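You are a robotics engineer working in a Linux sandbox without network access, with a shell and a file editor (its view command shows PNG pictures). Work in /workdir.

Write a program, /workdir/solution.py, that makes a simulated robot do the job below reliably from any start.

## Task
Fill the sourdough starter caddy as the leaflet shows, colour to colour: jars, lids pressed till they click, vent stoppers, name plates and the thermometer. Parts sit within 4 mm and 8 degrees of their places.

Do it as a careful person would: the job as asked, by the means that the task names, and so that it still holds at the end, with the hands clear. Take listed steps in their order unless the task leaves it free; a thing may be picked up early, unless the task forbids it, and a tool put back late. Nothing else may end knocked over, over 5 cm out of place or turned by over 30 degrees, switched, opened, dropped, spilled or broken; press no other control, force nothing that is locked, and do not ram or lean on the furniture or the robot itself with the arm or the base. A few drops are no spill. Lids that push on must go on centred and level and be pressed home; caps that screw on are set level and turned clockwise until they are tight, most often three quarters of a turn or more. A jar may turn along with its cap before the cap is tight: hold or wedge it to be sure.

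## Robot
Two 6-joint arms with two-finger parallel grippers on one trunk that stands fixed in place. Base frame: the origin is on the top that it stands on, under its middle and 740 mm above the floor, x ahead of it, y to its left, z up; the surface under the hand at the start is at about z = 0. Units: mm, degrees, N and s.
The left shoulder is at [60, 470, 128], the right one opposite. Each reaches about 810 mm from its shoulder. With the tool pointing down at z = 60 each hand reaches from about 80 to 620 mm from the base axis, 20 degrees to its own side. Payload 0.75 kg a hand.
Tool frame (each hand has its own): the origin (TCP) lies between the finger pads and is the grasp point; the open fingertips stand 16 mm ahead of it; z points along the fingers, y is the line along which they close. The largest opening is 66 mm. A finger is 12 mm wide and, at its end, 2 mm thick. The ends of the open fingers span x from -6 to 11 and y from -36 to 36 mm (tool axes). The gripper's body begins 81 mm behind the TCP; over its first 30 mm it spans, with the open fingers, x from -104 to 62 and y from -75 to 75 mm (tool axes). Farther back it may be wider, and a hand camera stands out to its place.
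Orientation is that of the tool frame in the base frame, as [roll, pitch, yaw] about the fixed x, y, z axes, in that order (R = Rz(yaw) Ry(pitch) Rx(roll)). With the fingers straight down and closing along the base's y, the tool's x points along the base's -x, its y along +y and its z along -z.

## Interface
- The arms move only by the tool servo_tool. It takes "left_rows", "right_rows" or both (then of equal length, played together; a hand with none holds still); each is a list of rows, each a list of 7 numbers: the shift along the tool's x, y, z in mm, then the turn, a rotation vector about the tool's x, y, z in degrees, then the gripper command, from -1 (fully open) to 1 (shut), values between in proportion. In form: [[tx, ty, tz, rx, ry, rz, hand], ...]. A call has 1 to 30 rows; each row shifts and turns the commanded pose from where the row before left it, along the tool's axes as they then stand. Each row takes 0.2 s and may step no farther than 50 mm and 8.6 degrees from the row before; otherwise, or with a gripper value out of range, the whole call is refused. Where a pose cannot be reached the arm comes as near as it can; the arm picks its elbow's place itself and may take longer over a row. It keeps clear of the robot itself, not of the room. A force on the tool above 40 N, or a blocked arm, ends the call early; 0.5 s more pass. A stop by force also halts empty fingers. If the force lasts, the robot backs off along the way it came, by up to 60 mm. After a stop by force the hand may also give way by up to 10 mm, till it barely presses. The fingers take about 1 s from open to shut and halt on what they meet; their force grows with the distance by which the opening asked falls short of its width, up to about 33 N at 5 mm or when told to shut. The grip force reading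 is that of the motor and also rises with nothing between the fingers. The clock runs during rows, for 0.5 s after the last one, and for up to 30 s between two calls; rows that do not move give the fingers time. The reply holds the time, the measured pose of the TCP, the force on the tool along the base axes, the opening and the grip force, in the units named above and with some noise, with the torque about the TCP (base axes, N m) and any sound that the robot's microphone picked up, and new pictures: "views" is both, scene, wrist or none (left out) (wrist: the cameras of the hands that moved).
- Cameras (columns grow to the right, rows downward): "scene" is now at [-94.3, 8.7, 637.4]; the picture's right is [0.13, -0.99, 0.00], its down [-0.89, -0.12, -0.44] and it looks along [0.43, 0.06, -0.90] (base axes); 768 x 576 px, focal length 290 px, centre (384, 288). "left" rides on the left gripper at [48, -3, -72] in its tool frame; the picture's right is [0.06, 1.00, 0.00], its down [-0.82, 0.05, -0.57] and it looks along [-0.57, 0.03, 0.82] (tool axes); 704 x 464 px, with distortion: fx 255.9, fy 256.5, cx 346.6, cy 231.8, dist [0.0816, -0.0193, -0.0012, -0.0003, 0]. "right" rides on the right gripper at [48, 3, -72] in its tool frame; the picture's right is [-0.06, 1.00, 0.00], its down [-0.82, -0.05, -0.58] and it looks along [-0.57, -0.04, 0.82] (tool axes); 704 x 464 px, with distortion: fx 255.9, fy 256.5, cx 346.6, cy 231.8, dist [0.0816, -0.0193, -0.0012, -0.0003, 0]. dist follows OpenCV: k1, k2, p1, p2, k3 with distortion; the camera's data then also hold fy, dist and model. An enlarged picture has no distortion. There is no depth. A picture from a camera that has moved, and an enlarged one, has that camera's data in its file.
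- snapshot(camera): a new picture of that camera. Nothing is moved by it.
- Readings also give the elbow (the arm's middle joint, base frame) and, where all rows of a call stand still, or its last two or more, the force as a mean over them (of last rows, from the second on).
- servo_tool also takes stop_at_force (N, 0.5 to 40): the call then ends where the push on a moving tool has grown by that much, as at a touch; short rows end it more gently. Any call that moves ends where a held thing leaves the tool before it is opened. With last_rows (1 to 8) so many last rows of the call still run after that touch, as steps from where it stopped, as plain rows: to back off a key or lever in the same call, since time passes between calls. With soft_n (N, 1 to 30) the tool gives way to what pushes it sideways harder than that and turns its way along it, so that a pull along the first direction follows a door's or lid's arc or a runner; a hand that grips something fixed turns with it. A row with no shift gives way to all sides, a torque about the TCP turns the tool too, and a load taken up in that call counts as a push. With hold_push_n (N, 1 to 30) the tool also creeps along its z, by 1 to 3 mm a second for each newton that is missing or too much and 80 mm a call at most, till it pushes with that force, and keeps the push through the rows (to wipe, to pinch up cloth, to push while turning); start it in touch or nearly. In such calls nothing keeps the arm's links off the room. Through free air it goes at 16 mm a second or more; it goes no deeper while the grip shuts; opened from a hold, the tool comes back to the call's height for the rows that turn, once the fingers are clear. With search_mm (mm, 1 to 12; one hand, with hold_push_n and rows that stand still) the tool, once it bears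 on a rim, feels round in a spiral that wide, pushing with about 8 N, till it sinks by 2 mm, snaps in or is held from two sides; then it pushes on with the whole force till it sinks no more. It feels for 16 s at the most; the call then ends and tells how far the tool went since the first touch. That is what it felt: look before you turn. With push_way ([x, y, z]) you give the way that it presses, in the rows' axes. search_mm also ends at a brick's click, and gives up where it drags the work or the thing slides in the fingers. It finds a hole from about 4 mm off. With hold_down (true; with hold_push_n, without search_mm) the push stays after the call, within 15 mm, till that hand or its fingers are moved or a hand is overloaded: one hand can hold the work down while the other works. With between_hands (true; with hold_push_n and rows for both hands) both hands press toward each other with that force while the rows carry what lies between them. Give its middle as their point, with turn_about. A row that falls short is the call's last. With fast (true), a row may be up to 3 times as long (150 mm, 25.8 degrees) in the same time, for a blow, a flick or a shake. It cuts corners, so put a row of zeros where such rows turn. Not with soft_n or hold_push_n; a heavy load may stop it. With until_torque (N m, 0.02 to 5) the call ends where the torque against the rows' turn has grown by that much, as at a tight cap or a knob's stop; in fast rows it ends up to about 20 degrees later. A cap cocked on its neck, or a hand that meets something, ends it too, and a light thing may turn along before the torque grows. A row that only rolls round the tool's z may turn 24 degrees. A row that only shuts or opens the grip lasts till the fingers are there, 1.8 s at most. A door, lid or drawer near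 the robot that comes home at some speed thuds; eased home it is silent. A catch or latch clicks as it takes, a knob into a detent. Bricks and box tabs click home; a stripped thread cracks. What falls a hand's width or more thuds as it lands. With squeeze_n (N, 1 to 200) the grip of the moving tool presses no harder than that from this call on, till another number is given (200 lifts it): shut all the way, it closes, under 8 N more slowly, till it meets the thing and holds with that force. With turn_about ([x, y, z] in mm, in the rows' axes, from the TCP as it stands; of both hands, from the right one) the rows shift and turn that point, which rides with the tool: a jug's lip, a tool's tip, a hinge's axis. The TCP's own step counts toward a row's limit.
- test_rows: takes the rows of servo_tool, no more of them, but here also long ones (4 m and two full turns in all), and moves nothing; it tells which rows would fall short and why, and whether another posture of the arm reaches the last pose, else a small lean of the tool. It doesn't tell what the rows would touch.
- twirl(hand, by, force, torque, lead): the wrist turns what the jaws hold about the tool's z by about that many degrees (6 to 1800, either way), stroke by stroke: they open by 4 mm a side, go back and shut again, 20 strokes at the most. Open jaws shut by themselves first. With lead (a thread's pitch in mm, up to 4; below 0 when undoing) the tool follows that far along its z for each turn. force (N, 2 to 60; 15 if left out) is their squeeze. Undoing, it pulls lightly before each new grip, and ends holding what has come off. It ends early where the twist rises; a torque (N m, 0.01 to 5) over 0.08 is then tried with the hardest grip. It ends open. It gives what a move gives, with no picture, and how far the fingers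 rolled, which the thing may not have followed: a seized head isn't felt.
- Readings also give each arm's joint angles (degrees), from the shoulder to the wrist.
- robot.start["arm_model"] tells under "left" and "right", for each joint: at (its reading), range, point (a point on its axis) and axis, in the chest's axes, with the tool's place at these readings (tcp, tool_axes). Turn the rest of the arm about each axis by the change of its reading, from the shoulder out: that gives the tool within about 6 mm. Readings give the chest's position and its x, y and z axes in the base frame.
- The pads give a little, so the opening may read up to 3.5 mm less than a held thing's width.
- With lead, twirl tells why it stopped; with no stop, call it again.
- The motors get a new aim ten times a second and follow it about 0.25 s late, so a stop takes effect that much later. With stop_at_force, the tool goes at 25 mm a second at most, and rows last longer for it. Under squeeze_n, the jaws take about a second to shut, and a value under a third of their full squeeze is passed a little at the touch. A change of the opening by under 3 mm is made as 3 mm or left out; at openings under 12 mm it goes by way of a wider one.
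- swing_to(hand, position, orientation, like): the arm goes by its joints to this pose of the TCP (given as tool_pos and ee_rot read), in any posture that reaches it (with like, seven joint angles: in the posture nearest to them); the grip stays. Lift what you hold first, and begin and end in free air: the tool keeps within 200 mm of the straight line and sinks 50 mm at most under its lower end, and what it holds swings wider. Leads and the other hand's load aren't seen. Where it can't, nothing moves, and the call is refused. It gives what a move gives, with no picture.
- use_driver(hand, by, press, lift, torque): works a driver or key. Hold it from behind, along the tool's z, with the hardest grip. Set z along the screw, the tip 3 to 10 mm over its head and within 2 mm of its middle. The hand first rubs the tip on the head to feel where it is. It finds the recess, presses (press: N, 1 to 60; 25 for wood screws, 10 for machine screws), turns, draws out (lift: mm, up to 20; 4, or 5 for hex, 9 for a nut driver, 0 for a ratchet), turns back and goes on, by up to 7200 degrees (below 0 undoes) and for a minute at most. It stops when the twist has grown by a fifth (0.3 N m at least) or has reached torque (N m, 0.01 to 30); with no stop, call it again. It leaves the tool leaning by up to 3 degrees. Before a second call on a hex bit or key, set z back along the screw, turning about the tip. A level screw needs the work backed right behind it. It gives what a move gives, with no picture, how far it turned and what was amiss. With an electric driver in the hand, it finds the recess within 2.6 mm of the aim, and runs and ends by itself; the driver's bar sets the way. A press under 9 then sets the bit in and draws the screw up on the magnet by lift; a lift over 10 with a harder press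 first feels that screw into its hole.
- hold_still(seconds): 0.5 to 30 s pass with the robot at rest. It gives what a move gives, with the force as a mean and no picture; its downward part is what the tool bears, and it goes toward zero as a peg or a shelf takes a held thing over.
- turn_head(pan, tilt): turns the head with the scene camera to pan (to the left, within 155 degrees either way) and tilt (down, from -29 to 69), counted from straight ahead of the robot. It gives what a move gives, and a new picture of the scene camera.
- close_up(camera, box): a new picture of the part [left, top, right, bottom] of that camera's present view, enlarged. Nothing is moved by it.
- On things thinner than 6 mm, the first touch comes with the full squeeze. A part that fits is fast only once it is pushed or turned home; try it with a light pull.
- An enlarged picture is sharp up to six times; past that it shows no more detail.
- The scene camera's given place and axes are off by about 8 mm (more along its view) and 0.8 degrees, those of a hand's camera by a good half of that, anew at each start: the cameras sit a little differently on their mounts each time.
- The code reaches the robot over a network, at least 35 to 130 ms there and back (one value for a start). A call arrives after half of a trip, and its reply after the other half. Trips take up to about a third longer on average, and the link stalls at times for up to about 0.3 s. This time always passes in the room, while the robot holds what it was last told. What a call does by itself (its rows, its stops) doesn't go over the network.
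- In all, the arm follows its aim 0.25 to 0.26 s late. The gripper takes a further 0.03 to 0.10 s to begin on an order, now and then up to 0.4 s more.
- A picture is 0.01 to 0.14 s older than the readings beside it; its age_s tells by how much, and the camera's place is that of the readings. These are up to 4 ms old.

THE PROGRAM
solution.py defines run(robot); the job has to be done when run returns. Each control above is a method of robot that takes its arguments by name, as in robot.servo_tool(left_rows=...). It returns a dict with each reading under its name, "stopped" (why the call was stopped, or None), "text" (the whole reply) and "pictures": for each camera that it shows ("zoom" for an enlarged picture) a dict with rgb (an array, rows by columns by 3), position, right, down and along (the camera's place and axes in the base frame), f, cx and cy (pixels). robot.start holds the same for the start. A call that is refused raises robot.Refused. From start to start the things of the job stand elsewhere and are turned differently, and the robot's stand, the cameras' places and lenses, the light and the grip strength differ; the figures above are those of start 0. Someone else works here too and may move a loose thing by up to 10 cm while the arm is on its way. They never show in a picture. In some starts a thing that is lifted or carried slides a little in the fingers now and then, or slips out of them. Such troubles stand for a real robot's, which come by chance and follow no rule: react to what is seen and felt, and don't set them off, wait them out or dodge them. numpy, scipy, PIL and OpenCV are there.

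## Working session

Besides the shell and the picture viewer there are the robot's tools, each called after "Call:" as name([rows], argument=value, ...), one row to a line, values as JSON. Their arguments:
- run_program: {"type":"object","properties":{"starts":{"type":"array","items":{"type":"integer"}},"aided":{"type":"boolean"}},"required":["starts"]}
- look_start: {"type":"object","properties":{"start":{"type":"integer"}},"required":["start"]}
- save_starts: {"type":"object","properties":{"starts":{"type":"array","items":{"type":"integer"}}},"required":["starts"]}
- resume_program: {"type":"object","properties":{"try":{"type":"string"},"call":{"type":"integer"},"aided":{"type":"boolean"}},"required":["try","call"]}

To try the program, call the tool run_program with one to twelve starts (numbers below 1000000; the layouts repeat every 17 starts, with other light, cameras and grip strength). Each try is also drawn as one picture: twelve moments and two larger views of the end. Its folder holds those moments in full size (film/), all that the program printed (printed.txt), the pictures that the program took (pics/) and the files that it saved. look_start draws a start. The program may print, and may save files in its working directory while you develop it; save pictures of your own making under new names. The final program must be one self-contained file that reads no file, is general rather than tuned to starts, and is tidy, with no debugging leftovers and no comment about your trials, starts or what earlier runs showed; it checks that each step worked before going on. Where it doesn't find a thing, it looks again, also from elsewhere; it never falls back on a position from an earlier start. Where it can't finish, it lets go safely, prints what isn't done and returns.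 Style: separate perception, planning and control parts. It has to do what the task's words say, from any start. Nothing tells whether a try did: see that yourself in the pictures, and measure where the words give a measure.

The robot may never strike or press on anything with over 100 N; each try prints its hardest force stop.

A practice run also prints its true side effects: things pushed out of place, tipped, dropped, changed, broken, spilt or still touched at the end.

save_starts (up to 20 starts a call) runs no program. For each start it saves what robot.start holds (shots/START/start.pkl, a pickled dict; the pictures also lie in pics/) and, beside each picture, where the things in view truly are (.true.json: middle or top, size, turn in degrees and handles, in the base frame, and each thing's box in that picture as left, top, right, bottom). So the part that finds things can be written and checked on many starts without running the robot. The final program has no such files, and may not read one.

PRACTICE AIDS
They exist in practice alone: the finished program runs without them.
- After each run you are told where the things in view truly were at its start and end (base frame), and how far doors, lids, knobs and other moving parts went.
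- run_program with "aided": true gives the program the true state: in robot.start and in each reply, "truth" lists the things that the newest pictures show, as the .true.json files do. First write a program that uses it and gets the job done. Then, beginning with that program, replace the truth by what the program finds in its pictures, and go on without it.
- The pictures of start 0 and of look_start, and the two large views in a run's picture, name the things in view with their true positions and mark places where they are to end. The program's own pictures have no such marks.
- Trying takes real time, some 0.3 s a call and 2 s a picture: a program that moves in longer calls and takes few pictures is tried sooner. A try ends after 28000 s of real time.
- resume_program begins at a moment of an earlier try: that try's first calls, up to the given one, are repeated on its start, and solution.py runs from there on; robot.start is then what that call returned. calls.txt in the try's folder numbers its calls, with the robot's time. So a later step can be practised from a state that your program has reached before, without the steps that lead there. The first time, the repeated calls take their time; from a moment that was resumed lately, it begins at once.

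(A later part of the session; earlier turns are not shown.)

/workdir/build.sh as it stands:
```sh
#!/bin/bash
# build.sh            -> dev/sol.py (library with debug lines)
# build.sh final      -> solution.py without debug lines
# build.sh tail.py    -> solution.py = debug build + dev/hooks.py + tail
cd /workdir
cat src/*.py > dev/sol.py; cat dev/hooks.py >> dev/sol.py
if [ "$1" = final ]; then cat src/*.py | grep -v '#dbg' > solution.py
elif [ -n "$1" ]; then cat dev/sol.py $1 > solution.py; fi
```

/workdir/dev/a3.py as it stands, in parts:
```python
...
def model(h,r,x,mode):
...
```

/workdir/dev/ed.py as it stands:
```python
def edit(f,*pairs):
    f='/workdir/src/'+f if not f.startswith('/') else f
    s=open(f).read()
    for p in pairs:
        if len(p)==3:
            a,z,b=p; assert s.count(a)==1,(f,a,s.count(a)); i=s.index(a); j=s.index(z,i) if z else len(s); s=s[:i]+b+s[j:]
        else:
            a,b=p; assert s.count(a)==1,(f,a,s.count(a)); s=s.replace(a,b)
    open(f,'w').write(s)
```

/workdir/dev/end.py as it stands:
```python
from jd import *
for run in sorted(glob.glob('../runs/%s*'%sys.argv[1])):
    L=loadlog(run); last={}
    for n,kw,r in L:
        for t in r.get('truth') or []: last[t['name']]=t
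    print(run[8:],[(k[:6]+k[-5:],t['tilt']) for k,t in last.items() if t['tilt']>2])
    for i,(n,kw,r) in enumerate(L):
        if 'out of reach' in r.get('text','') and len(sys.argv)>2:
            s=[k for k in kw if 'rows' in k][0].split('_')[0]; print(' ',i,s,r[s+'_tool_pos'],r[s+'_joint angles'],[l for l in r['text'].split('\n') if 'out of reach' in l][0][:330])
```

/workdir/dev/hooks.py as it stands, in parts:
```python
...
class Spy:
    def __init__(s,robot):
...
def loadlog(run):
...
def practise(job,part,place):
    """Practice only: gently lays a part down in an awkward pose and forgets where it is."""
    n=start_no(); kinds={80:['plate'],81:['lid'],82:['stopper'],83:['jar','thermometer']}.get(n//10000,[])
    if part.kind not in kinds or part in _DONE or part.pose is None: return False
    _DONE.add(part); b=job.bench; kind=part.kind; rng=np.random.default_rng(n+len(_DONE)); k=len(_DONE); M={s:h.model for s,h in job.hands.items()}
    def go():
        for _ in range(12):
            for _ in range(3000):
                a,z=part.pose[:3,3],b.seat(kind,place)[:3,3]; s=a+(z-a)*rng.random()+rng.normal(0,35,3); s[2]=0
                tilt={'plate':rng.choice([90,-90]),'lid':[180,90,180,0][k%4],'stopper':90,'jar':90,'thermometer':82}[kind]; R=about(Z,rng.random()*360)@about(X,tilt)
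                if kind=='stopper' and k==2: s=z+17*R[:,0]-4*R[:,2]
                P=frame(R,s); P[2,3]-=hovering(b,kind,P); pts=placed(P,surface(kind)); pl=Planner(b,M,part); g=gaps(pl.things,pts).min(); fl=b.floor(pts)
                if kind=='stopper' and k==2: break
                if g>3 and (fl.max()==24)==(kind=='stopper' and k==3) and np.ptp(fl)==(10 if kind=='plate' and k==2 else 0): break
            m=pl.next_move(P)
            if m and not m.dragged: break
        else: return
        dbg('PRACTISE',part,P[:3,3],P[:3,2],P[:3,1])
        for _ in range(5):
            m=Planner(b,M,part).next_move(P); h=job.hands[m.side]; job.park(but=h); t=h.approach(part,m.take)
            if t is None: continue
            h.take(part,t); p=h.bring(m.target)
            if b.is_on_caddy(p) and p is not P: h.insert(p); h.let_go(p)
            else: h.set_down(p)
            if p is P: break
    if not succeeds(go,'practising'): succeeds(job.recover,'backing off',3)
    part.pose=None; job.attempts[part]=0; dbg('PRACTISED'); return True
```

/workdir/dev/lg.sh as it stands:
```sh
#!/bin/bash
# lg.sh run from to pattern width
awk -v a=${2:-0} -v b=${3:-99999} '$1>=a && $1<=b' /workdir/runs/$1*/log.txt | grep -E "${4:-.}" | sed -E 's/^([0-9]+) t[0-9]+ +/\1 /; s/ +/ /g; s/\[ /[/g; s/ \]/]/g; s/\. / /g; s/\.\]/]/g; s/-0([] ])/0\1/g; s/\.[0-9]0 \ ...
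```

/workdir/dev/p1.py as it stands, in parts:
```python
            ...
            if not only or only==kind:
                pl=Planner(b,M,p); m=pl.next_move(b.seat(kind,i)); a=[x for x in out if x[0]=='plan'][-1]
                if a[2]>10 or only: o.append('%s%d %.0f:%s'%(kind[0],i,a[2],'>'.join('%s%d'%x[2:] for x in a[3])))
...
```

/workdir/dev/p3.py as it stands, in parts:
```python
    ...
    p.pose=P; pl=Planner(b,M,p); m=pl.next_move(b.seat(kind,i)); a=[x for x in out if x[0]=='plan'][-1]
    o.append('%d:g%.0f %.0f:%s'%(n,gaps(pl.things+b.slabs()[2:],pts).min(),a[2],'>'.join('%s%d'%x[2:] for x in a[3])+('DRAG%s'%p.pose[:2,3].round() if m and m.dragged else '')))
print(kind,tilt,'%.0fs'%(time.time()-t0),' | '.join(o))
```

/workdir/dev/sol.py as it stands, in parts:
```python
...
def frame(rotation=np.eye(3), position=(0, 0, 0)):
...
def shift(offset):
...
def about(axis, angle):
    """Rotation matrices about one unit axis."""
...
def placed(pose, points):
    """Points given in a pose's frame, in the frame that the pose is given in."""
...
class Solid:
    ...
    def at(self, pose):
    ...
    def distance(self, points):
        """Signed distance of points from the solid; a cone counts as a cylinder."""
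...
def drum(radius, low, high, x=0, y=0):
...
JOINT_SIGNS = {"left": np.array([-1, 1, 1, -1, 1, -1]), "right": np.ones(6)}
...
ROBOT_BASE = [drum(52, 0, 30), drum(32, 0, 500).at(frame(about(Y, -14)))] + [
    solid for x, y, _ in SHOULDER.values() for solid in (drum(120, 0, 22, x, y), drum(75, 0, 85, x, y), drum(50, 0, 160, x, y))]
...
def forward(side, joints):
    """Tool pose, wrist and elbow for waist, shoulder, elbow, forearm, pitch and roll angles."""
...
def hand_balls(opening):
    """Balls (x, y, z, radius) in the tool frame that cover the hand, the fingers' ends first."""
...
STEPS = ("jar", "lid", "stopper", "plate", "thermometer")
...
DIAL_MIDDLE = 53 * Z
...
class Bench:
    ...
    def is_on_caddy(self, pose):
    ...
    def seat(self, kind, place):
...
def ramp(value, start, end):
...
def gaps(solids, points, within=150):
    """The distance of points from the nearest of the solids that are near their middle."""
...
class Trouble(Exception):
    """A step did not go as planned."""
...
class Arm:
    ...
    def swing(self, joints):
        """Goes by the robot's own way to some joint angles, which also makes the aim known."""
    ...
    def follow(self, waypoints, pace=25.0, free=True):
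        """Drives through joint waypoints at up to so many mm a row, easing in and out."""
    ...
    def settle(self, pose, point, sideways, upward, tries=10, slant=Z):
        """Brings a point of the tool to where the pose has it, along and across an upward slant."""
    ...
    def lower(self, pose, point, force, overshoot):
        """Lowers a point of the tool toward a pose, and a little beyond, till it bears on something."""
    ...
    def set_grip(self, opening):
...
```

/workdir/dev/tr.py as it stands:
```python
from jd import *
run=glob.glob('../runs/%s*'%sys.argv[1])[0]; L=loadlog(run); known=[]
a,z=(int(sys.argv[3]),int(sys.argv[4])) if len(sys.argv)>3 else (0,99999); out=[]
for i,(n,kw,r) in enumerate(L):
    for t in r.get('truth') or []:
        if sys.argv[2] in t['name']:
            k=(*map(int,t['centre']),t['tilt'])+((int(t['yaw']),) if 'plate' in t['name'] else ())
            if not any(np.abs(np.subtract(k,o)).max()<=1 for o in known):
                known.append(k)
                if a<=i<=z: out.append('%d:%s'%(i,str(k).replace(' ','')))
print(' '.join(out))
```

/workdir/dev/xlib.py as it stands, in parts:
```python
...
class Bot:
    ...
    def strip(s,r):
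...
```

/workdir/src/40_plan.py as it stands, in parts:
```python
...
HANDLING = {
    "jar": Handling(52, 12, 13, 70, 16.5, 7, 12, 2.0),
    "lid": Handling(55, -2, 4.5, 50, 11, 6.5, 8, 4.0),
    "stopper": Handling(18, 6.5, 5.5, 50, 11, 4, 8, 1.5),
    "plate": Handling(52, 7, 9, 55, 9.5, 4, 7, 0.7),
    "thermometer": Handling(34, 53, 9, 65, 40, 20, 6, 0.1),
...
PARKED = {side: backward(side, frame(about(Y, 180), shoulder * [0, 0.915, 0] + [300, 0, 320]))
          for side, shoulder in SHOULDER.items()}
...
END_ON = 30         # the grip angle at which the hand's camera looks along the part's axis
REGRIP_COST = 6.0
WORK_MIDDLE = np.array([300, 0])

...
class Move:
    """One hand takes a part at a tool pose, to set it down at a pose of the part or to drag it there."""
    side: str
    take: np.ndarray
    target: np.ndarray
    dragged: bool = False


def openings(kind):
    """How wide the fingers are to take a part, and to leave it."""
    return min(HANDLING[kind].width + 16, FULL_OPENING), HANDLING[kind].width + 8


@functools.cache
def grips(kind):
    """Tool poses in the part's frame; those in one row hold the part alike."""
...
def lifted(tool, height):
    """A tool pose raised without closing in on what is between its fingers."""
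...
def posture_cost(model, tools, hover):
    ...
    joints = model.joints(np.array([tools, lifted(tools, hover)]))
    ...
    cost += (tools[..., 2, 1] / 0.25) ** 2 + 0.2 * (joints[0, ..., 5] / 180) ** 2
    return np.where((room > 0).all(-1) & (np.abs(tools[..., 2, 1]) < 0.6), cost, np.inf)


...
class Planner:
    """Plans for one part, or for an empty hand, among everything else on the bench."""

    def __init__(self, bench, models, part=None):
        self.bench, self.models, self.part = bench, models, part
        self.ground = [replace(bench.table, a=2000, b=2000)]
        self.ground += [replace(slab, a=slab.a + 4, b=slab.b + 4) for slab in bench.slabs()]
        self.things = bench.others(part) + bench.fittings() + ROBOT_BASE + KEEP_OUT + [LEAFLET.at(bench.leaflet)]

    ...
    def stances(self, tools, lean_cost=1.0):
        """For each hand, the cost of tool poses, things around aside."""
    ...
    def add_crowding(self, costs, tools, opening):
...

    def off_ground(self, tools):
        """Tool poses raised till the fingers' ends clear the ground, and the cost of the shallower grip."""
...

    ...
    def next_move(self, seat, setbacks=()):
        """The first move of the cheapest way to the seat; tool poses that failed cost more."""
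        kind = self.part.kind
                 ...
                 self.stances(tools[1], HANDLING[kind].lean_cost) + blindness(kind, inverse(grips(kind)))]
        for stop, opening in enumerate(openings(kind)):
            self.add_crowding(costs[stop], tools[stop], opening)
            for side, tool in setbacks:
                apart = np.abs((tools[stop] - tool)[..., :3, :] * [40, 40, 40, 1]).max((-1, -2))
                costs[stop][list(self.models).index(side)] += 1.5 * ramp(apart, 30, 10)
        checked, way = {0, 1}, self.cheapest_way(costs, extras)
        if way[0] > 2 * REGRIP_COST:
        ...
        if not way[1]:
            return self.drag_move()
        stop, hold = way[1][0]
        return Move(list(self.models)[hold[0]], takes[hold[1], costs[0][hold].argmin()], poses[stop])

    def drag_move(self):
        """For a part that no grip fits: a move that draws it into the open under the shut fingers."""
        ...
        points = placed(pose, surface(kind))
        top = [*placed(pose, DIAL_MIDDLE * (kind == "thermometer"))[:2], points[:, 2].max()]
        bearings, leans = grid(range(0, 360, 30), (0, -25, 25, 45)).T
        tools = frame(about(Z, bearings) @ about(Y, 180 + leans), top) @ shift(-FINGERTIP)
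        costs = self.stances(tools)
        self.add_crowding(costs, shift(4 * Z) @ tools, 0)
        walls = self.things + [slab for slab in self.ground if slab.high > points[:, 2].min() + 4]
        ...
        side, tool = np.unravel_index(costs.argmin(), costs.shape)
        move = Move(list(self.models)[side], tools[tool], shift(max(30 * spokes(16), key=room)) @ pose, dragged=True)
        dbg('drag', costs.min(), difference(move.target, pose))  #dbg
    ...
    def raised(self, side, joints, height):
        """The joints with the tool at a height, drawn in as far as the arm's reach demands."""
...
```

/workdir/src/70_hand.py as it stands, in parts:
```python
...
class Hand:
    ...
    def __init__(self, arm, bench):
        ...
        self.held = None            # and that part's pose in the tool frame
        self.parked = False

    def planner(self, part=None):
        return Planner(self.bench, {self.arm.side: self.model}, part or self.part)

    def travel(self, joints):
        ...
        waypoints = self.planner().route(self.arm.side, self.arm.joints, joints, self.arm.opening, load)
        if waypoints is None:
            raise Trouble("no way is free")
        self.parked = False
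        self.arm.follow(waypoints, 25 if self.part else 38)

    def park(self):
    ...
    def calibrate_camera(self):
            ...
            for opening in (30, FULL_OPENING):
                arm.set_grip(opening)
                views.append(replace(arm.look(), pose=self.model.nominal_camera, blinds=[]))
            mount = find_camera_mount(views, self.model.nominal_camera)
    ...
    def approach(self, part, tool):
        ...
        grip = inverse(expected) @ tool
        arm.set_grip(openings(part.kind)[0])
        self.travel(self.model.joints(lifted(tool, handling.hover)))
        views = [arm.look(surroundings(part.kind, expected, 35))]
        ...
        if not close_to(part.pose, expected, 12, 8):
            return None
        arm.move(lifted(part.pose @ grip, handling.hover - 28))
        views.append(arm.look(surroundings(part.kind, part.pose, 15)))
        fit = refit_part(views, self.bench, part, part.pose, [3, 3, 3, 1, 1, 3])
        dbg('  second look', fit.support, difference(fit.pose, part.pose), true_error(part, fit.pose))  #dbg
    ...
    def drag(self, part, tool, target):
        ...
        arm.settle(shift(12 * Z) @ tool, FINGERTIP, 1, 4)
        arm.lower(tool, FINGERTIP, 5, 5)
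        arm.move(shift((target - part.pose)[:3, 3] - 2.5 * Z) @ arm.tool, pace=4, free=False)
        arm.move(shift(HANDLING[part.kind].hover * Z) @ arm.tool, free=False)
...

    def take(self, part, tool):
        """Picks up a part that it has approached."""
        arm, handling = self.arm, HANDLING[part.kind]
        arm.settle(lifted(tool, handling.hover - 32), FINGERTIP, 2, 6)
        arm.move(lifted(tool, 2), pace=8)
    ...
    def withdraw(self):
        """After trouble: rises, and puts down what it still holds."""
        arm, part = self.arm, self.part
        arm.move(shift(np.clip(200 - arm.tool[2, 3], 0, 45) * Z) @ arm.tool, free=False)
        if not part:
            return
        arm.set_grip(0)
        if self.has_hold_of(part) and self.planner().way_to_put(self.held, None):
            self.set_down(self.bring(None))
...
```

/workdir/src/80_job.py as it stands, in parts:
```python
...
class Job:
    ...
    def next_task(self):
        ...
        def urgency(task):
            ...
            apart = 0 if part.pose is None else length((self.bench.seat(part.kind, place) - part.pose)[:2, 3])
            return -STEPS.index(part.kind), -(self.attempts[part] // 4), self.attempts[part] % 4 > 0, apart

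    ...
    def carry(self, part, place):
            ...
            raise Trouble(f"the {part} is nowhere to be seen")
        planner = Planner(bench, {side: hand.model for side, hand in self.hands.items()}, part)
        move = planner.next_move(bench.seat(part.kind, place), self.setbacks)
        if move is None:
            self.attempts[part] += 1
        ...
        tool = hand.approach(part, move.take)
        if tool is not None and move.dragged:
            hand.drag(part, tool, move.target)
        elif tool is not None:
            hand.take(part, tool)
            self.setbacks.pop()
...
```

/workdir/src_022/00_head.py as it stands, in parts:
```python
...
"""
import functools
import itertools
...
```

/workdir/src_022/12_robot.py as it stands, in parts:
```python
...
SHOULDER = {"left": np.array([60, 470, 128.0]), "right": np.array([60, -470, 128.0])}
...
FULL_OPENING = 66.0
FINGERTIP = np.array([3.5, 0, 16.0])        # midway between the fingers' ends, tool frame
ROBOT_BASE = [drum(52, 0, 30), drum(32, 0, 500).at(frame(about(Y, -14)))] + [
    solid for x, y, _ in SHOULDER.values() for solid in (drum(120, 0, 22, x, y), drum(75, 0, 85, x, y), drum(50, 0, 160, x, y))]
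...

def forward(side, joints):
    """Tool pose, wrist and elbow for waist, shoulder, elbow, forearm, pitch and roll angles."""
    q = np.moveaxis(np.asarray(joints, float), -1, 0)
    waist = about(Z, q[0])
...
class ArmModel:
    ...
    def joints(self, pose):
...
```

```bash
cd /workdir/dev; ./lg.sh 024_start820010 380 1400 'PRACT|TROUBLE| plan |drag|nearby|inspect|second' 130 | cut -c1-130 | head -110
```

```text
401 inspect 0.77 84 [0.1 -0.2 1.8 -0.1 0.2 0.1] T?
413 plan stopper 16.95 [(1, [369.0, -408.0], 'R', -56)]
413 PRACTISE stopper [368.9 -408.1 19] [0.8 0.6 0] [0 0 1]
413 plan stopper 16.95 [(1, [369.0, -408.0], 'R', -56)]
416 nearby 0.88 [-3.6 4.1 0.5 0.3 0.2 0]
418 second look 0.81 [1.5 -2.7 1.8 0.1 0.3 0.5] T[-3.6 -2 2.4] tilt 0/0
435 PRACTISED
435 plan stopper 30.84 [(91, [140.0, -60.0], 'R', -48), (1, [288.0, 127.0], 'L', -90)]
435 PRACTISE stopper [287.7 127.2 113] [0.4 -0.9 0] [0 0 1]
435 plan stopper 30.84 [(91, [140.0, -60.0], 'R', -48), (1, [288.0, 127.0], 'L', -90)]
438 nearby 0.75 [-3.1 3.3 0.3 0.9 0.2 0]
440 second look 0.66 [0.9 -2.1 1.7 -0.1 0.1 0.5] T[-2.4 -2.6 2.1] tilt 1/0
459 plan stopper 12.27 [(1, [288.0, 127.0], 'L', -90)]
465 nearby 1 [-2.1 0.3 0.2 -3 3 1]
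467 second look 0.93 [0.2 0.2 1.2 0.8 -0.9 0] T[0 1 1.4] tilt 87/90
482 PRACTISED
482 plan stopper inf []
482 drag 0 [30 0 0 0 0 0]
482 plan stopper inf []
482 drag 0 [30 0 0 0 0 0]
482 plan stopper inf []
482 drag 0 [30 0 0 0 0 0]
482 plan stopper inf []
482 drag 0 [30 0 0 0 0 0]
482 plan stopper inf []
482 drag 0 [30 0 0 0 0 0]
482 plan stopper inf []
482 drag 0 [30 0 0 0 0 0]
482 plan stopper inf []
482 drag 0 [30 0 0 0 0 0]
482 plan stopper inf []
482 drag 0 [30 0 0 0 0 0]
482 plan stopper inf []
482 drag 0 [30 0 0 0 0 0]
482 plan stopper inf []
482 drag 0 [30 0 0 0 0 0]
482 plan stopper 22.63 [(38, [100.0, -220.0], 'R', 0), (1, [325.0, 67.0], 'L', -48)]
482 PRACTISE stopper [324.7 66.9 33] [1 0.2 0] [0 0 1]
482 plan stopper 22.63 [(38, [100.0, -220.0], 'R', 0), (1, [325.0, 67.0], 'L', -48)]
487 nearby 1.02 [-1.1 1.2 0 -0.7 0.8 0]
489 second look 0.99 [-0.6 -0.3 1.7 -0.1 0.4 0.1] T[-1.4 -2.3 1.7] tilt 1/0
505 plan stopper 14.22 [(1, [325.0, 67.0], 'L', -48)]
509 TROUBLE the arm fell short 
522 PRACTISED
522 plan stopper 16.58 [(1, [274.0, 116.0], 'R', 56)]
525 nearby 0.88 [-3 0.3 0.5 0.2 0.7 -6.8]
527 second look 0.87 [1.4 0.9 2 -0.5 0.8 0.7] T[-1.9 -1.2 2.6] tilt 87/90
557 inspect 1.00 105 [1.2 -0.9 0.6 0.1 -0.3 0] T[0.4 1 0] tilt 0/0
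557 plan stopper inf []
557 drag 0.49 [30 0 0 0 0 0]
563 nearby 1.06 [-17.2 -8 3.5 -84.6 -18.8 0.1]
563 plan stopper 14.46 [(1, [308.0, -121.0], 'R', -24)]
568 nearby 1.06 [1.1 -1.2 -5.5 0.6 0.1 0]
570 second look 0.97 [-0.7 -0.8 1.9 -0.2 -0.1 0.9] T[1.1 -0.6 1.9] tilt 0/0
599 inspect 1.00 94 [-0.3 -0.3 -0.1 0.3 -0.3 -0.1] T[-0.1 -0.3 2.6] tilt 0/0
599 plan stopper 17.27 [(1, [411.0, 59.0], 'L', -56)]
599 PRACTISE stopper [411.4 59 9] [0.3 1 0] [0 0 1]
599 plan stopper 17.27 [(1, [411.0, 59.0], 'L', -56)]
604 nearby 1 [-2.9 -1.7 0.5 -0.4 0.4 0]
606 second look 0.86 [0.7 1 0.7 -0.5 0.5 -1.9] T[-0.9 -2.2 1.3] tilt 1/0
623 PRACTISED
635 plan stopper 8.78 [(1, [285.0, 37.0], 'R', -8)]
638 nearby 0.98 [-0.3 2.3 0.1 -0.8 0.1 0]
640 second look 0.91 [0.1 -0.9 1.8 0.1 0.1 0] T[-1.6 1.2 1.9] tilt 1/0
663 inspect 1.00 105 [0.3 -0.6 -0.3 0.5 -0.2 0] T[0 0 2.4] tilt 0/0
701 plan stopper inf []
701 drag 0.73 [21.2 -21.2 0 0 0 0]
704 nearby 1 [-0.1 1.6 0.4 -0.1 -0.6 3.7]
706 second look 0.94 [0.1 -0.2 1.6 -1.1 -1.4 -0.3] T[-0.4 -1.4 2.2] tilt 88/90
756 plan stopper inf []
756 drag 0.73 [21.2 -21.2 0 0 0 0]
759 nearby 0.97 [-0.1 1.2 0.4 -0.3 -0.6 3]
761 second look 0.88 [0.2 -0.2 1.7 -0.2 -0.5 0.1] T[-0.3 -1.2 2.2] tilt 86/90
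811 plan stopper inf []
811 drag 0.73 [21.2 -21.2 0 0 0 0]
814 nearby 0.99 [0.2 1.5 0.4 -0.3 -0.8 3.8]
816 second look 0.95 [-0.1 -0.3 1.6 -0.9 -1 -0.3] T[0.3 -1.4 2.2] tilt 88/90
825 plan stopper 15.82 [(1, [297.0, -42.0], 'L', 56)]
828 nearby 0.94 [-1.6 -1.7 0.6 -0.2 0.5 -4.5]
830 second look 0.92 [-0.4 1 1 -0.5 0.1 -2.6] T[0.1 -0.7 1.5] tilt 85/90
853 inspect 1.00 105 [0.1 -0.5 0.9 0.1 -0.2 0] T[-0.9 -0.4 0.5] tilt 0/0
891 plan stopper inf []
891 drag 0.73 [30 0 0 0 0 0]
894 nearby 1 [-0.5 1.4 0.5 -0.2 -0.5 2.4]
896 second look 0.97 [0.1 -0.3 1.4 -1 -1.1 -0.4] T[-0.2 -1.6 2] tilt 87/90
944 plan stopper inf []
944 drag 0.73 [30 0 0 0 0 0]
947 nearby 0.97 [-0.3 1.6 0.4 -0.3 -0.8 4.5]
949 second look 0 [0.2 -0.1 1.6 -0.5 -0.6 -0.3] T[-0.2 -1.7 2.1] tilt 86/90
996 plan stopper inf []
996 drag 0.73 [30 0 0 0 0 0]
999 nearby 0.99 [0 1.2 0.4 -0.5 -0.8 3.9]
1001 second look 0.95 [0.1 -0.2 1.4 -1.1 -1.1 -0.4] T[0 -1 2.1] tilt 87/90
1049 plan stopper inf []
1049 drag 0.73 [30 0 0 0 0 0]
1052 nearby 0.99 [-0.2 1.3 0.3 0.7 0 4.3]
1054 second look 0.86 [0 -0.2 1.6 -0.1 -0.2 -0.4] T[-0.3 -1.3 2.1] tilt 85/90
1101 plan stopper inf []
1101 drag 0.43 [30 0 0 0 0 0]
1104 nearby 0.87 [0.9 2.3 -0.2 -0.6 -0.7 3.9]
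1106 second look 0.86 [-0.4 -1.1 2.1 -1.7 -1 -1.3] T[-0.1 -1.9 2.2] tilt 88/90
1156 plan stopper inf []
1156 drag 0.38 [30 0 0 0 0 0]
1159 nearby 0.87 [0.7 2 -0.1 -0.5 -0.7 4.7]
1161 second look 0 [-0.2 -0.5 1 -0.5 -0.3 -1.1] T[0.5 -1.1 1.1] tilt 86/90
1209 plan stopper inf []
1209 drag 0.18 [30 0 0 0 0 0]
1212 nearby 0.86 [0.6 1.9 -0.3 -0.4 -0.7 4.4]
1214 second look 0.73 [-0.2 -0.7 1.2 -0.8 -0.4 -1.3] T[0.4 -1.3 1.2] tilt 87/90
1262 plan stopper inf []
```

```bash
cd /workdir/dev; python3 end.py 024_start820010 v | cut -c1-300; ./lg.sh 024_start820010 891 905 . 200 | grep -v survey; python3 tr.py 024_start820010 stopper 470 720 | cut -c1-700; cat > _t.py <<'EOF'
from jd import *
L=loadlog('../runs/024_start820010')
for i in range(896,908):
    n,kw,r=L[i]
    if n=='servo_tool': s=[k for k in kw if 'rows' in k][0].split('_')[0]; print(i,r[s+'_tool_pos'],r[s+'_contact_force'],r[s+'_ee_rot'])
for run,ids in (('024_start820009',(703,705,709,729)),('024_start820010',(509,))):
  L=loadlog('../runs/'+run)
  for i in ids:
    n,kw,r=L[i]; s=[k for k in kw if 'rows' in k][0].split('_')[0]; q=np.delete(r[s+'_joint angles'],2)*JOINT_SIGNS[s]; T,w,e=forward(s,q)
    P=np.r_[np.linspace(T[:3,3],w,6),np.linspace(w,e,6)[1:]]; print(i,w,gaps(ROBOT_BASE[:2],P).round())
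EOF
python3 _t.py; python3 ../mont.py ../v/a.png 2 0.6 ../runs/024_start820010/o/0896_second.jpg ../runs/024_start820010/o/0816_second.jpg
```

```text
024_start820010 []
  509 left [68.6, -226.1, 137.1] [95.9, 48.5, 0.0, 44.1, -32.7, 48.1, 63.5] left hand out of reach, approached as far as the arm can: row 28 (row 28: the arm would meet the robot's body; short by 31.0 mm and 4.0 degrees)
891 None [('sto', 0.99, [362.0, 57.0]), ('sto', 0.3, [505.0, 372.0]), ('sto', 0.19, [313.0, 242.0])]
891 plan stopper inf []
891 drag 0.73 [30 0 0 0 0 0]
894 nearby 1 [-0.5 1.4 0.5 -0.2 -0.5 2.4]
896 second look 0.97 [0.1 -0.3 1.4 -1 -1.1 -0.4] T[-0.2 -1.6 2] tilt 87/90
898 settle 1 .. [0.7 -0.3 0.7] [0.3 0.2 0.3]
903 lower 6.7/3N 4.2/1N 0.9/3N -0.0/6N p-0.2 [0.7 -1.1 -0.2 -0.2 -0.3 0.1]
471:(117,-61,20,90) 472:(119,-65,63,90) 474:(269,125,156,90) 476:(270,125,124,90) 477:(269,124,118,91) 478:(270,123,117,89) 481:(271,121,116,96) 482:(270,122,114,90) 493:(468,-279,27,0) 494:(468,-279,64,1) 496:(77,-221,63,2) 498:(78,-222,23,2) 499:(77,-222,20,2) 500:(76,-222,15,2) 501:(77,-221,13,2) 504:(77,-221,13,0) 531:(340,-413,31,91) 532:(343,-413,67,91) 534:(420,-169,141,73) 535:(254,114,163,4) 538:(254,111,130,5) 541:(255,116,126,5) 542:(256,116,124,5) 543:(255,116,121,6) 547:(255,114,126,6) 550:(273,126,114,89) 550:(256,116,112,5) 551:(278,128,114,89) 552:(363,78,9,90) 553:(344,55,9,90) 555:(255,114,111,0) 576:(255,115,131,1) 577:(254,115,163,0) 579:(286,-124,159,0) 582:(286,-126,134
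897 [350.8, 57.9, 52.4] [2.0, -2.3, 2.4] [-179.8, -26.0, -140.3]
898 [350.1, 55.3, 46.5] [9.5, -9.4, -1.3] [-178.2, -25.6, -140.8]
899 [350.4, 54.6, 41.9] [1.8, -1.4, 3.0] [-177.4, -25.5, -141.5]
900 [350.6, 54.7, 39.4] [-8.0, 7.9, 0.9] [-177.5, -25.5, -141.5]
901 [350.8, 54.4, 36.1] [-1.4, 1.7, 3.1] [-177.5, -25.5, -141.4]
902 [351.6, 53.9, 35.2] [1.0, -0.5, 6.1] [-177.4, -25.4, -141.4]
903 [351.7, 54.0, 35.0] [-4.4, 3.7, 7.9] [-177.4, -25.4, -141.3]
904 [351.8, 53.9, 35.4] [-0.1, -0.8, -1.0] [-177.3, -25.5, -141.4]
905 [382.4, 52.1, 32.0] [-10.5, 9.2, -0.2] [-176.9, -25.3, -141.7]
906 [383.8, 53.0, 82.1] [-1.0, 0.8, -5.9] [-176.6, -25.1, -141.4]
907 [299.9, 431.2, 321.6] [7.5, -1.8, 5.4] [179.9, 0.7, 179.9]Traceback (most recent call last):
  File "/workdir/dev/_t.py", line 9, in <module>
    n,kw,r=L[i]; s=[k for k in kw if 'rows' in k][0].split('_')[0]; q=np.delete(r[s+'_joint angles'],2)*JOINT_SIGNS[s]; T,w,e=forward(s,q)
                   ~~~~~~~~~~~~~~~~~~~~~~~~~~~~~~^^^
IndexError: list index out of range
```

View /workdir/v/a.png

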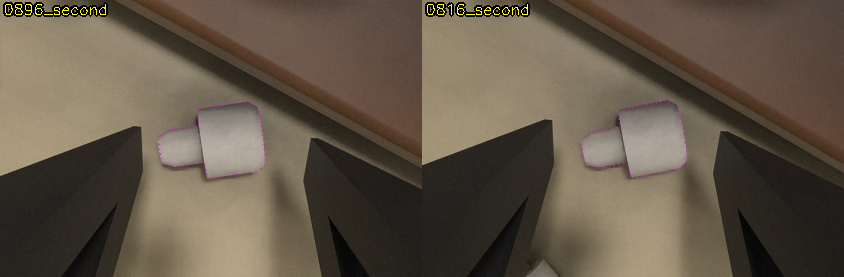

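```bash
cd /workdir/dev; cat > _t.py <<'EOF'
from jd import *
def cl(s,r):
    q=np.delete(r[s+'_joint angles'],2)*JOINT_SIGNS[s]; T,w,e=forward(s,q); B=hand_balls(30)
    P=np.r_[np.linspace(T[:3,3],w,6),np.linspace(w,e,6)[1:]]; return w,gaps(ROBOT_BASE[:2],P,300).round(),(gaps(ROBOT_BASE[:2],placed(T,B[:,:3]),300)-B[:,3]).min().round()
for run,s,ids in (('024_start820009','right',(703,705,709,729)),('024_start820010','left',(509,))):
  L=loadlog('../runs/'+run)
  for i in ids: print(i,*cl(s,[x[2] for x in L[:i+1] if 'left_tool_pos' in x[2]][-1]))
o=[]
for run in glob.glob('../runs/02[0234]*'):
  L=loadlog(run); b=[]
  for i,(n,kw,r) in enumerate(L):
    if n=='servo_tool' and 'out of reach' not in r['text']:
        s=[k for k in kw if 'rows' in k][0].split('_')[0]; c=cl(s,r); b.append((c[1].min(),run[-10:],i,*c))
  o.append(min(b,key=lambda x:x[0]))
for x in sorted(o,key=lambda x:x[0])[:8]: print(*x)
EOF
python3 _t.py; cat x_self.py | head -40
```

```text
703 [-38.8 -51.9 283.7] [135. 110.  86.  63.  43.  28.  85. 142. 199. 256. 300.] -8.0
705 [-39.5 -52.4 282.7] [135. 110.  86.  63.  43.  28.  85. 142. 199. 256. 300.] -9.0
709 [-36.  -54.2 321.5] [147. 122.  97.  74.  54.  37.  93. 151. 210. 268. 300.] -2.0
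729 [-35.  -55.4 322.2] [148. 123.  99.  76.  55.  39.  95. 153. 211. 270. 300.] -1.0
509 [  2.  -90.8 268.6] [213. 188. 161. 134. 107.  81.  48.  53.  92. 143. 198.] 78.0
22.0 3_start139 338 [115.6 -33.5 205.4] [ 22.  37.  71.  97. 115. 133. 131. 147. 176. 214. 257.] 7.0
28.0 tart820009 702 [-38.8 -51.9 283.7] [135. 110.  86.  63.  43.  28.  85. 142. 199. 256. 300.] -8.0
52.0 2_start137 218 [-73.7  79.4 182.1] [102.  90.  91.  76.  63.  52.  91. 136. 183. 231. 279.] 16.0
55.0 tart820010 510 [  0.2 -89.2 316.2] [220. 192. 165. 138. 112.  86.  55.  59.  94. 144. 198.] 83.0
56.0 0_start105 356 [ 96.4 -45.9 225.6] [ 56.  66.  94. 105. 114. 123. 148. 182. 222. 265. 300.] 30.0
62.0 3_start148 293 [ 96.8  31.7 219.4] [ 62.  67.  90. 104. 111. 118. 140. 172. 211. 254. 299.] 23.0
62.0 0_start104 1048 [ 50.4 -79.  147.1] [191. 162. 138. 122. 108.  84.  62.  71. 104. 148. 197.] 72.0
64.0 0_start110 292 [ 76.  -69.7 213.5] [ 64.  66.  87.  99. 105. 111.  97. 106. 136. 178. 226.] 24.0

def run(robot):
    link=Link(robot); rng=np.random.default_rng(0); out=[]
    for side in SHOULDER:
        arm=Arm(link,side); arm.swing(PARKED[side])
    for side in SHOULDER:
        A=forward(side,PARKED[side])[0]; n=0
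        while n<450:
            if n%3: h=rng.uniform(-100,40)*np.sign(SHOULDER[side][1]); p=SHOULDER[side]*[1,1,0]+about(Z,h)@[rng.uniform(115,230),0,rng.uniform(15,110)]
            else: p=np.array([rng.uniform(20,150),rng.uniform(-130,130),rng.uniform(15,150)]); h=heading(p-SHOULDER[side])
            T=frame(about(Z,h+rng.uniform(-160,160))@about(Y,180+rng.uniform(-40,40)),p); q=backward(side,T)
            if (q<LOWEST_JOINTS).any() or (q>HIGHEST_JOINTS).any(): continue
            P=forward(side,np.linspace(PARKED[side],q,5))[0]; S=inverse(P[:-1])@P[1:]
            rows=np.c_[S[:,:3,3],turn_vector(S[:,:3,:3]),-np.ones(4)].tolist()
            try: r=robot.test_rows(**{side+'_rows':rows})
            except robot.Refused as e: print(e); break
            out.append((side,q,r['text'])); n+=1
    pickle.dump(out,open('self.pkl','wb'))
```

```bash
cd /workdir/dev; cat > _e.py <<'EOF'
from ed import edit
edit('12_robot.py',
 ('''ROBOT_BASE = [''','''

def forward(''','''MAST = drum(32, 0, 500).at(frame(about(Y, -14)))
ROBOT_BASE = [drum(52, 0, 30), MAST] + [drum(radius, 0, height, x, y) for x, y, _ in SHOULDER.values()
                                        for radius, height in ((120, 22), (75, 85), (50, 160))]
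# The arms refuse to go in there.
KEEP_OUT = [replace(MAST, a=46, b=46)] + [drum(115, 0, 92, x, y) for x, y, _ in SHOULDER.values()]
'''))
edit('40_plan.py',
 ('''    return np.where((room > 0).all(-1) & (np.abs(tools[..., 2, 1]) < 0.6), cost, np.inf)''',
  '''    past_mast = MAST.distance(np.linspace(*forward(model.side, joints[0])[1:], 8)).min(0) > 60
    return np.where((room > 0).all(-1) & (np.abs(tools[..., 2, 1]) < 0.6) & past_mast, cost, np.inf)'''),
 ('''    dragged: bool = False
''','''    opening: float      # shut fingers drag
'''),
 ('''def openings(kind):''','''@functools.cache
def grips''','''def openings(kind, margin=MARGIN):
    """How wide the fingers are to take a part, and to leave it."""
    return min(HANDLING[kind].width + 6 + 2.5 * margin, FULL_OPENING), HANDLING[kind].width + 8


'''),
 ('''REGRIP_COST = 6.0
''','''MARGIN = 4.0        # that the fingers keep from the boards' edges, where they can
REGRIP_COST = 6.0
'''),
 ('''    def __init__(self, bench, models, part=None):
        self.bench, self.models, self.part = bench, models, part''','''    def __init__(self, bench, models, part=None, margin=MARGIN):
        self.bench, self.models, self.part, self.margin = bench, models, part, margin'''),
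 ('''a=slab.a + 4, b=slab.b + 4''','''a=slab.a + margin, b=slab.b + margin'''),
 ('''enumerate(openings(kind)):''','''enumerate(openings(kind, self.margin)):'''),
 ('''            return self.drag_move()
        stop, hold = way[1][0]
        return Move(list(self.models)[hold[0]], takes[hold[1], costs[0][hold].argmin()], poses[stop])''','''            return None
        stop, hold = way[1][0]
        take = takes[hold[1], costs[0][hold].argmin()]
        return Move(list(self.models)[hold[0]], take, poses[stop], openings(kind, self.margin)[0])'''),
 ('''    def drag_move(self):''','''    def drag_move(self, setbacks):'''),
 ('''        top = [*placed(pose, DIAL_MIDDLE * (kind == "thermometer"))[:2], points[:, 2].max()]''','''        top = [*placed(pose, HANDLING[kind].height * Z)[:2], points[:, 2].max()]'''),
 ('''        costs = self.stances(tools)
        self.add_crowding(costs, shift(4 * Z)''','''        costs = self.stances(tools) + self.wariness(tools, setbacks)
        self.add_crowding(costs, shift(4 * Z)'''),
 ('''            for side, tool in setbacks:
                apart''','''        checked, way''','''            costs[stop] += self.wariness(tools[stop], setbacks)
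'''),
 ('''    def off_ground(''','''    def wariness(self, tools, setbacks):
        """For each hand, a cost on tool poses that are like those that failed."""
        costs = np.zeros((len(self.models),) + tools.shape[:-2])
        for side, tool in setbacks:
            apart = np.abs((tools - tool)[..., :3, :] * [40, 40, 40, 1]).max((-1, -2))
            costs[list(self.models).index(side)] += 1.5 * ramp(apart, 30, 10)
        return costs

    def off_ground('''),
 ('''"""The first move of the cheapest way to the seat; tool poses that failed cost more."""''','''"""The first move of the cheapest way to the seat."""'''),
 (''' @ pose, dragged=True)''',''' @ pose, 0)'''))
edit('70_hand.py',
 ('''        arm.lower(tool, FINGERTIP, 5, 5)
        arm.move(shift((target - part.pose)[:3, 3] - 2.5 * Z) @ arm.tool, pace=4, free=False)''','''        arm.lower(shift(-3 * Z) @ tool, FINGERTIP, 9, 5)
        arm.move(shift((target - part.pose)[:3, 3] - 4 * Z) @ arm.tool, pace=4, free=False)'''),
 ('''    def take(self, part, tool):''','''    def take(self, part, tool, opening):'''),
 ('''        arm.settle(lifted(tool, handling.hover - 32), FINGERTIP, 2, 6)''','''        if opening < openings(part.kind)[0]:
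            arm.set_grip(opening)
        arm.settle(lifted(tool, handling.hover - 32), FINGERTIP, (opening - handling.width) / 7.5, 6)'''),
 ('''            arm.set_grip(openings(part.kind)[0])
            raise Trouble(f"the fingers missed''','''            arm.set_grip(opening)
            raise Trouble(f"the fingers missed'''),
 ('''        self.parked = False

    def planner''','''        self.parked = False
        self.balks = 0              # trips in a row that did not get there

    def planner'''),
 ('''        if waypoints is None:
            raise Trouble("no way is free")
        self.parked = False
        self.arm.follow(waypoints, 25 if self.part else 38)
''','''        self.balks += 1
        if waypoints is None:
            raise Trouble("no way is free")
        self.parked = False
        self.arm.follow(waypoints, 25 if self.part else 38)
        self.balks = 0
'''),
 ('''        """After trouble: rises, and puts down what it still holds."""''','''        if not part:
            return''','''        """After trouble: rises, and puts down what it still holds."""
        arm, part = self.arm, self.part
        with contextlib.suppress(Trouble):
            arm.follow([self.planner().raised(arm.side, arm.joints, min(arm.tool[2, 3] + 45, 230))], 12, free=False)
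        if self.balks > 1 and arm.tool[2, 3] > 210:
            arm.swing(PARKED[arm.side])
'''))
edit('00_head.py',('import functools','import contextlib\nimport functools'))
edit('80_job.py',
 ('''        planner = Planner(bench, {side''','''        if move is None''','''        models, seat = {side: hand.model for side, hand in self.hands.items()}, bench.seat(part.kind, place)
        roomy, tight = Planner(bench, models, part), Planner(bench, models, part, margin=0)
        move = roomy.next_move(seat, self.setbacks) or tight.next_move(seat, self.setbacks) or tight.drag_move(self.setbacks)
'''),
 ('''move.dragged''','''move.opening == 0'''),
 ('''hand.take(part, tool)''','''hand.take(part, tool, move.opening)'''),
 ('''            return -STEPS.index(part.kind), -(self.attempts[part] // 4), self.attempts[part] % 4 > 0, apart''',
  '''            begun = self.attempts[part] % 4 > 0 or self.bench.is_on_caddy(part.pose)
            return -STEPS.index(part.kind), -(self.attempts[part] // 4), begun, apart'''))
edit('/workdir/dev/hooks.py',("if m and not m.dragged: break","if m: break"),("h.take(part,t)","h.take(part,t,m.opening)"),("part.pose=None; job.attempts[part]=0;","part.pose=None; job.attempts[part]=1;"))
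EOF
python3 _e.py; cd ..; ./build.sh dev/none.py; cd dev; sed -i "s/m=pl.next_move(b.seat(kind,i));/m=pl.next_move(b.seat(kind,i)) or Planner(b,M,p,0).next_move(b.seat(kind,i)) or Planner(b,M,p,0).drag_move([]);/; s/if m and m.dragged else ''/if m and m.opening==0 else 'T' if m and m.opening<openings(kind)[0] else ''/" p3.py
(python3 p3.py plate 90; python3 p3.py stopper 85; S=1 python3 p3.py stopper 85) > /tmp/a.txt 2>&1 & python3 p1.py > /tmp/p1b.txt 2>&1; wait; cat /tmp/a.txt; git diff --no-index --word-diff=plain -U0 /tmp/p1.txt /tmp/p1b.txt | grep -oE "^[0-9]+ |[a-z][0-9] \[-[^]]*\]\{[^}]*\}|inf|NOROUTE.*" | tr '\n' ' '
```

```text
plate 90.0 57s 0:g42 18:L56 | 1:g48 33:L-48>R0T | 2:g47 20:L-64 | 3:g31 18:L56 | 4:g5 inf:DRAG[232. 263.] | 5:g71 21:L56 | 6:g21 37:L90>R48 | 7:g4 35:L40>R0 | 8:g8 inf:DRAG[189.  55.] | 9:g3 inf:DRAG[207. 396.] | 10:g24 17:L56 | 11:g5 34:L105>L56T | 12:g16 21:L56 | 13:g38 36:R72>R56 | 14:g61 30:L48>L0 | 15:g13 21:L-64 | 16:g32 21:L-64
stopper 85.0 49s 0:g73 21:R-72 | 1:g7 20:R64T | 2:g66 16:R56 | 3:g29 16:R56 | 4:g48 16:R56 | 5:g6 24:R64T | 6:g76 16:R56 | 7:g26 19:R72 | 8:g0 30:L48T | 9:g97 22:R80 | 10:g0 inf:DRAG[ 355. -175.] | 11:g39 16:R64 | 12:g23 21:R64 | 13:g33 16:R56 | 14:g16 16:R56 | 15:g3 16:R56T | 16:g77 16:R56
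stopper 85.0 53s 0:g0 31:R80T | 1:g3 inf:DRAG[322. 101.] | 2:g0 35:R135>R56 | 3:g31 21:R72T | 4:g3 inf:DRAG[ 260. -211.] | 5:g60 19:R-64 | 6:g44 16:R56 | 7:g34 22:R-64 | 8:g4 27:R105>R56T | 9:g12 21:R48 | 10:g34 24:R80 | 11:g86 16:L56 | 12:g5 27:L105>L56 | 13:g8 inf:DRAG[ 305. -303.] | 14:g4 19:R64 | 15:g9 24:R80 | 16:g21 18:R48bash: git: command not found
```

```bash
cd /workdir/dev; python3 - <<'EOF'
for a,b in zip(open('/tmp/p1.txt'),open('/tmp/p1b.txt')):
    A,B=[set(x.strip() for x in l.split('s ',1)[1].split('|')) for l in (a,b)]
    if A!=B: print(a.split()[0],b.split()[1],sorted(A-B),'=>',sorted(B-A))
EOF
python3 -c "
for b,l in ((820100,14),(820100,15),(820100,7),(820100,3),(800100,7),(810100,9),(830100,10)): print(b+(l-b)%17)"; for s in 800005 800016 810005 830009; do echo == $s; ./lg.sh 024_start$s 0 9999 'PRACTISE |TROUBLE|letter|HEARD th' 110 | head -14; done
```

```text
820111
820112
820104
820100
800112
810110
830103
== 800005
515 PRACTISE green plate [173.7 344.4 12.5] [-1 0.1 0] [0 0 -1]
572 lettering [61 38.1 52.3] [1.8 2 1.6]
605 lettering [1.4 1.5 1.4] [59.3 43.9 54.8]
681 lettering [57 36 50] [3 4.3 2.9]
702 lettering [52.4 33.3 44.9] [1.9 1.8 1.7]
== 800016
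161 TROUBLE the yellow jar is not where it was 
== 810005
220 PRACTISE red lid [378.9 -370.8 37.5] [0.5 0.9 0] [0 0 1]
243 PRACTISE green lid [345.6 -163.4 9] [0 0 -1] [1 -0.2 0]
286 PRACTISE yellow lid [120.9 -136.2 9] [0 0 1] [-1 0.3 0]
309 PRACTISE blue lid [267.5 -187.9 9] [0 0 -1] [1 0 0]
== 830009
82 PRACTISE blue jar [451.6 310.3 36] [-0.8 -0.6 0] [0 0 1]
103 PRACTISE green jar [407.3 156.7 26] [-0.9 0.3 0] [0 0 1]
124 PRACTISE yellow jar [510.1 163.8 26] [0.2 1 0] [0 0 1]
147 PRACTISE red jar [135.4 181.5 26] [-0.9 -0.5 0] [0 0 1]
157 TROUBLE the red jar is not where it was 
213 TROUBLE stopped in row 5 (left hand): the held thing left the tool; the commanded pose is now the measured
360 TROUBLE the red lid is not where it was 
819 PRACTISE thermometer [330.7 -133 10.2] [1 0.1 0.1] [-0.1 0 1]
```

```bash
cd /workdir/dev; cat > _e.py <<'EOF'
from ed import edit
edit('/workdir/dev/hooks.py',("            m=pl.next_move(P)\n","            P[2,3]+=7.5*(kind=='plate'); m=pl.next_move(P)\n"))
EOF
python3 _e.py; cd ..; ./build.sh dev/none.py; rm -rf runs/02[234]*/pics
```

```text
(no output)
```

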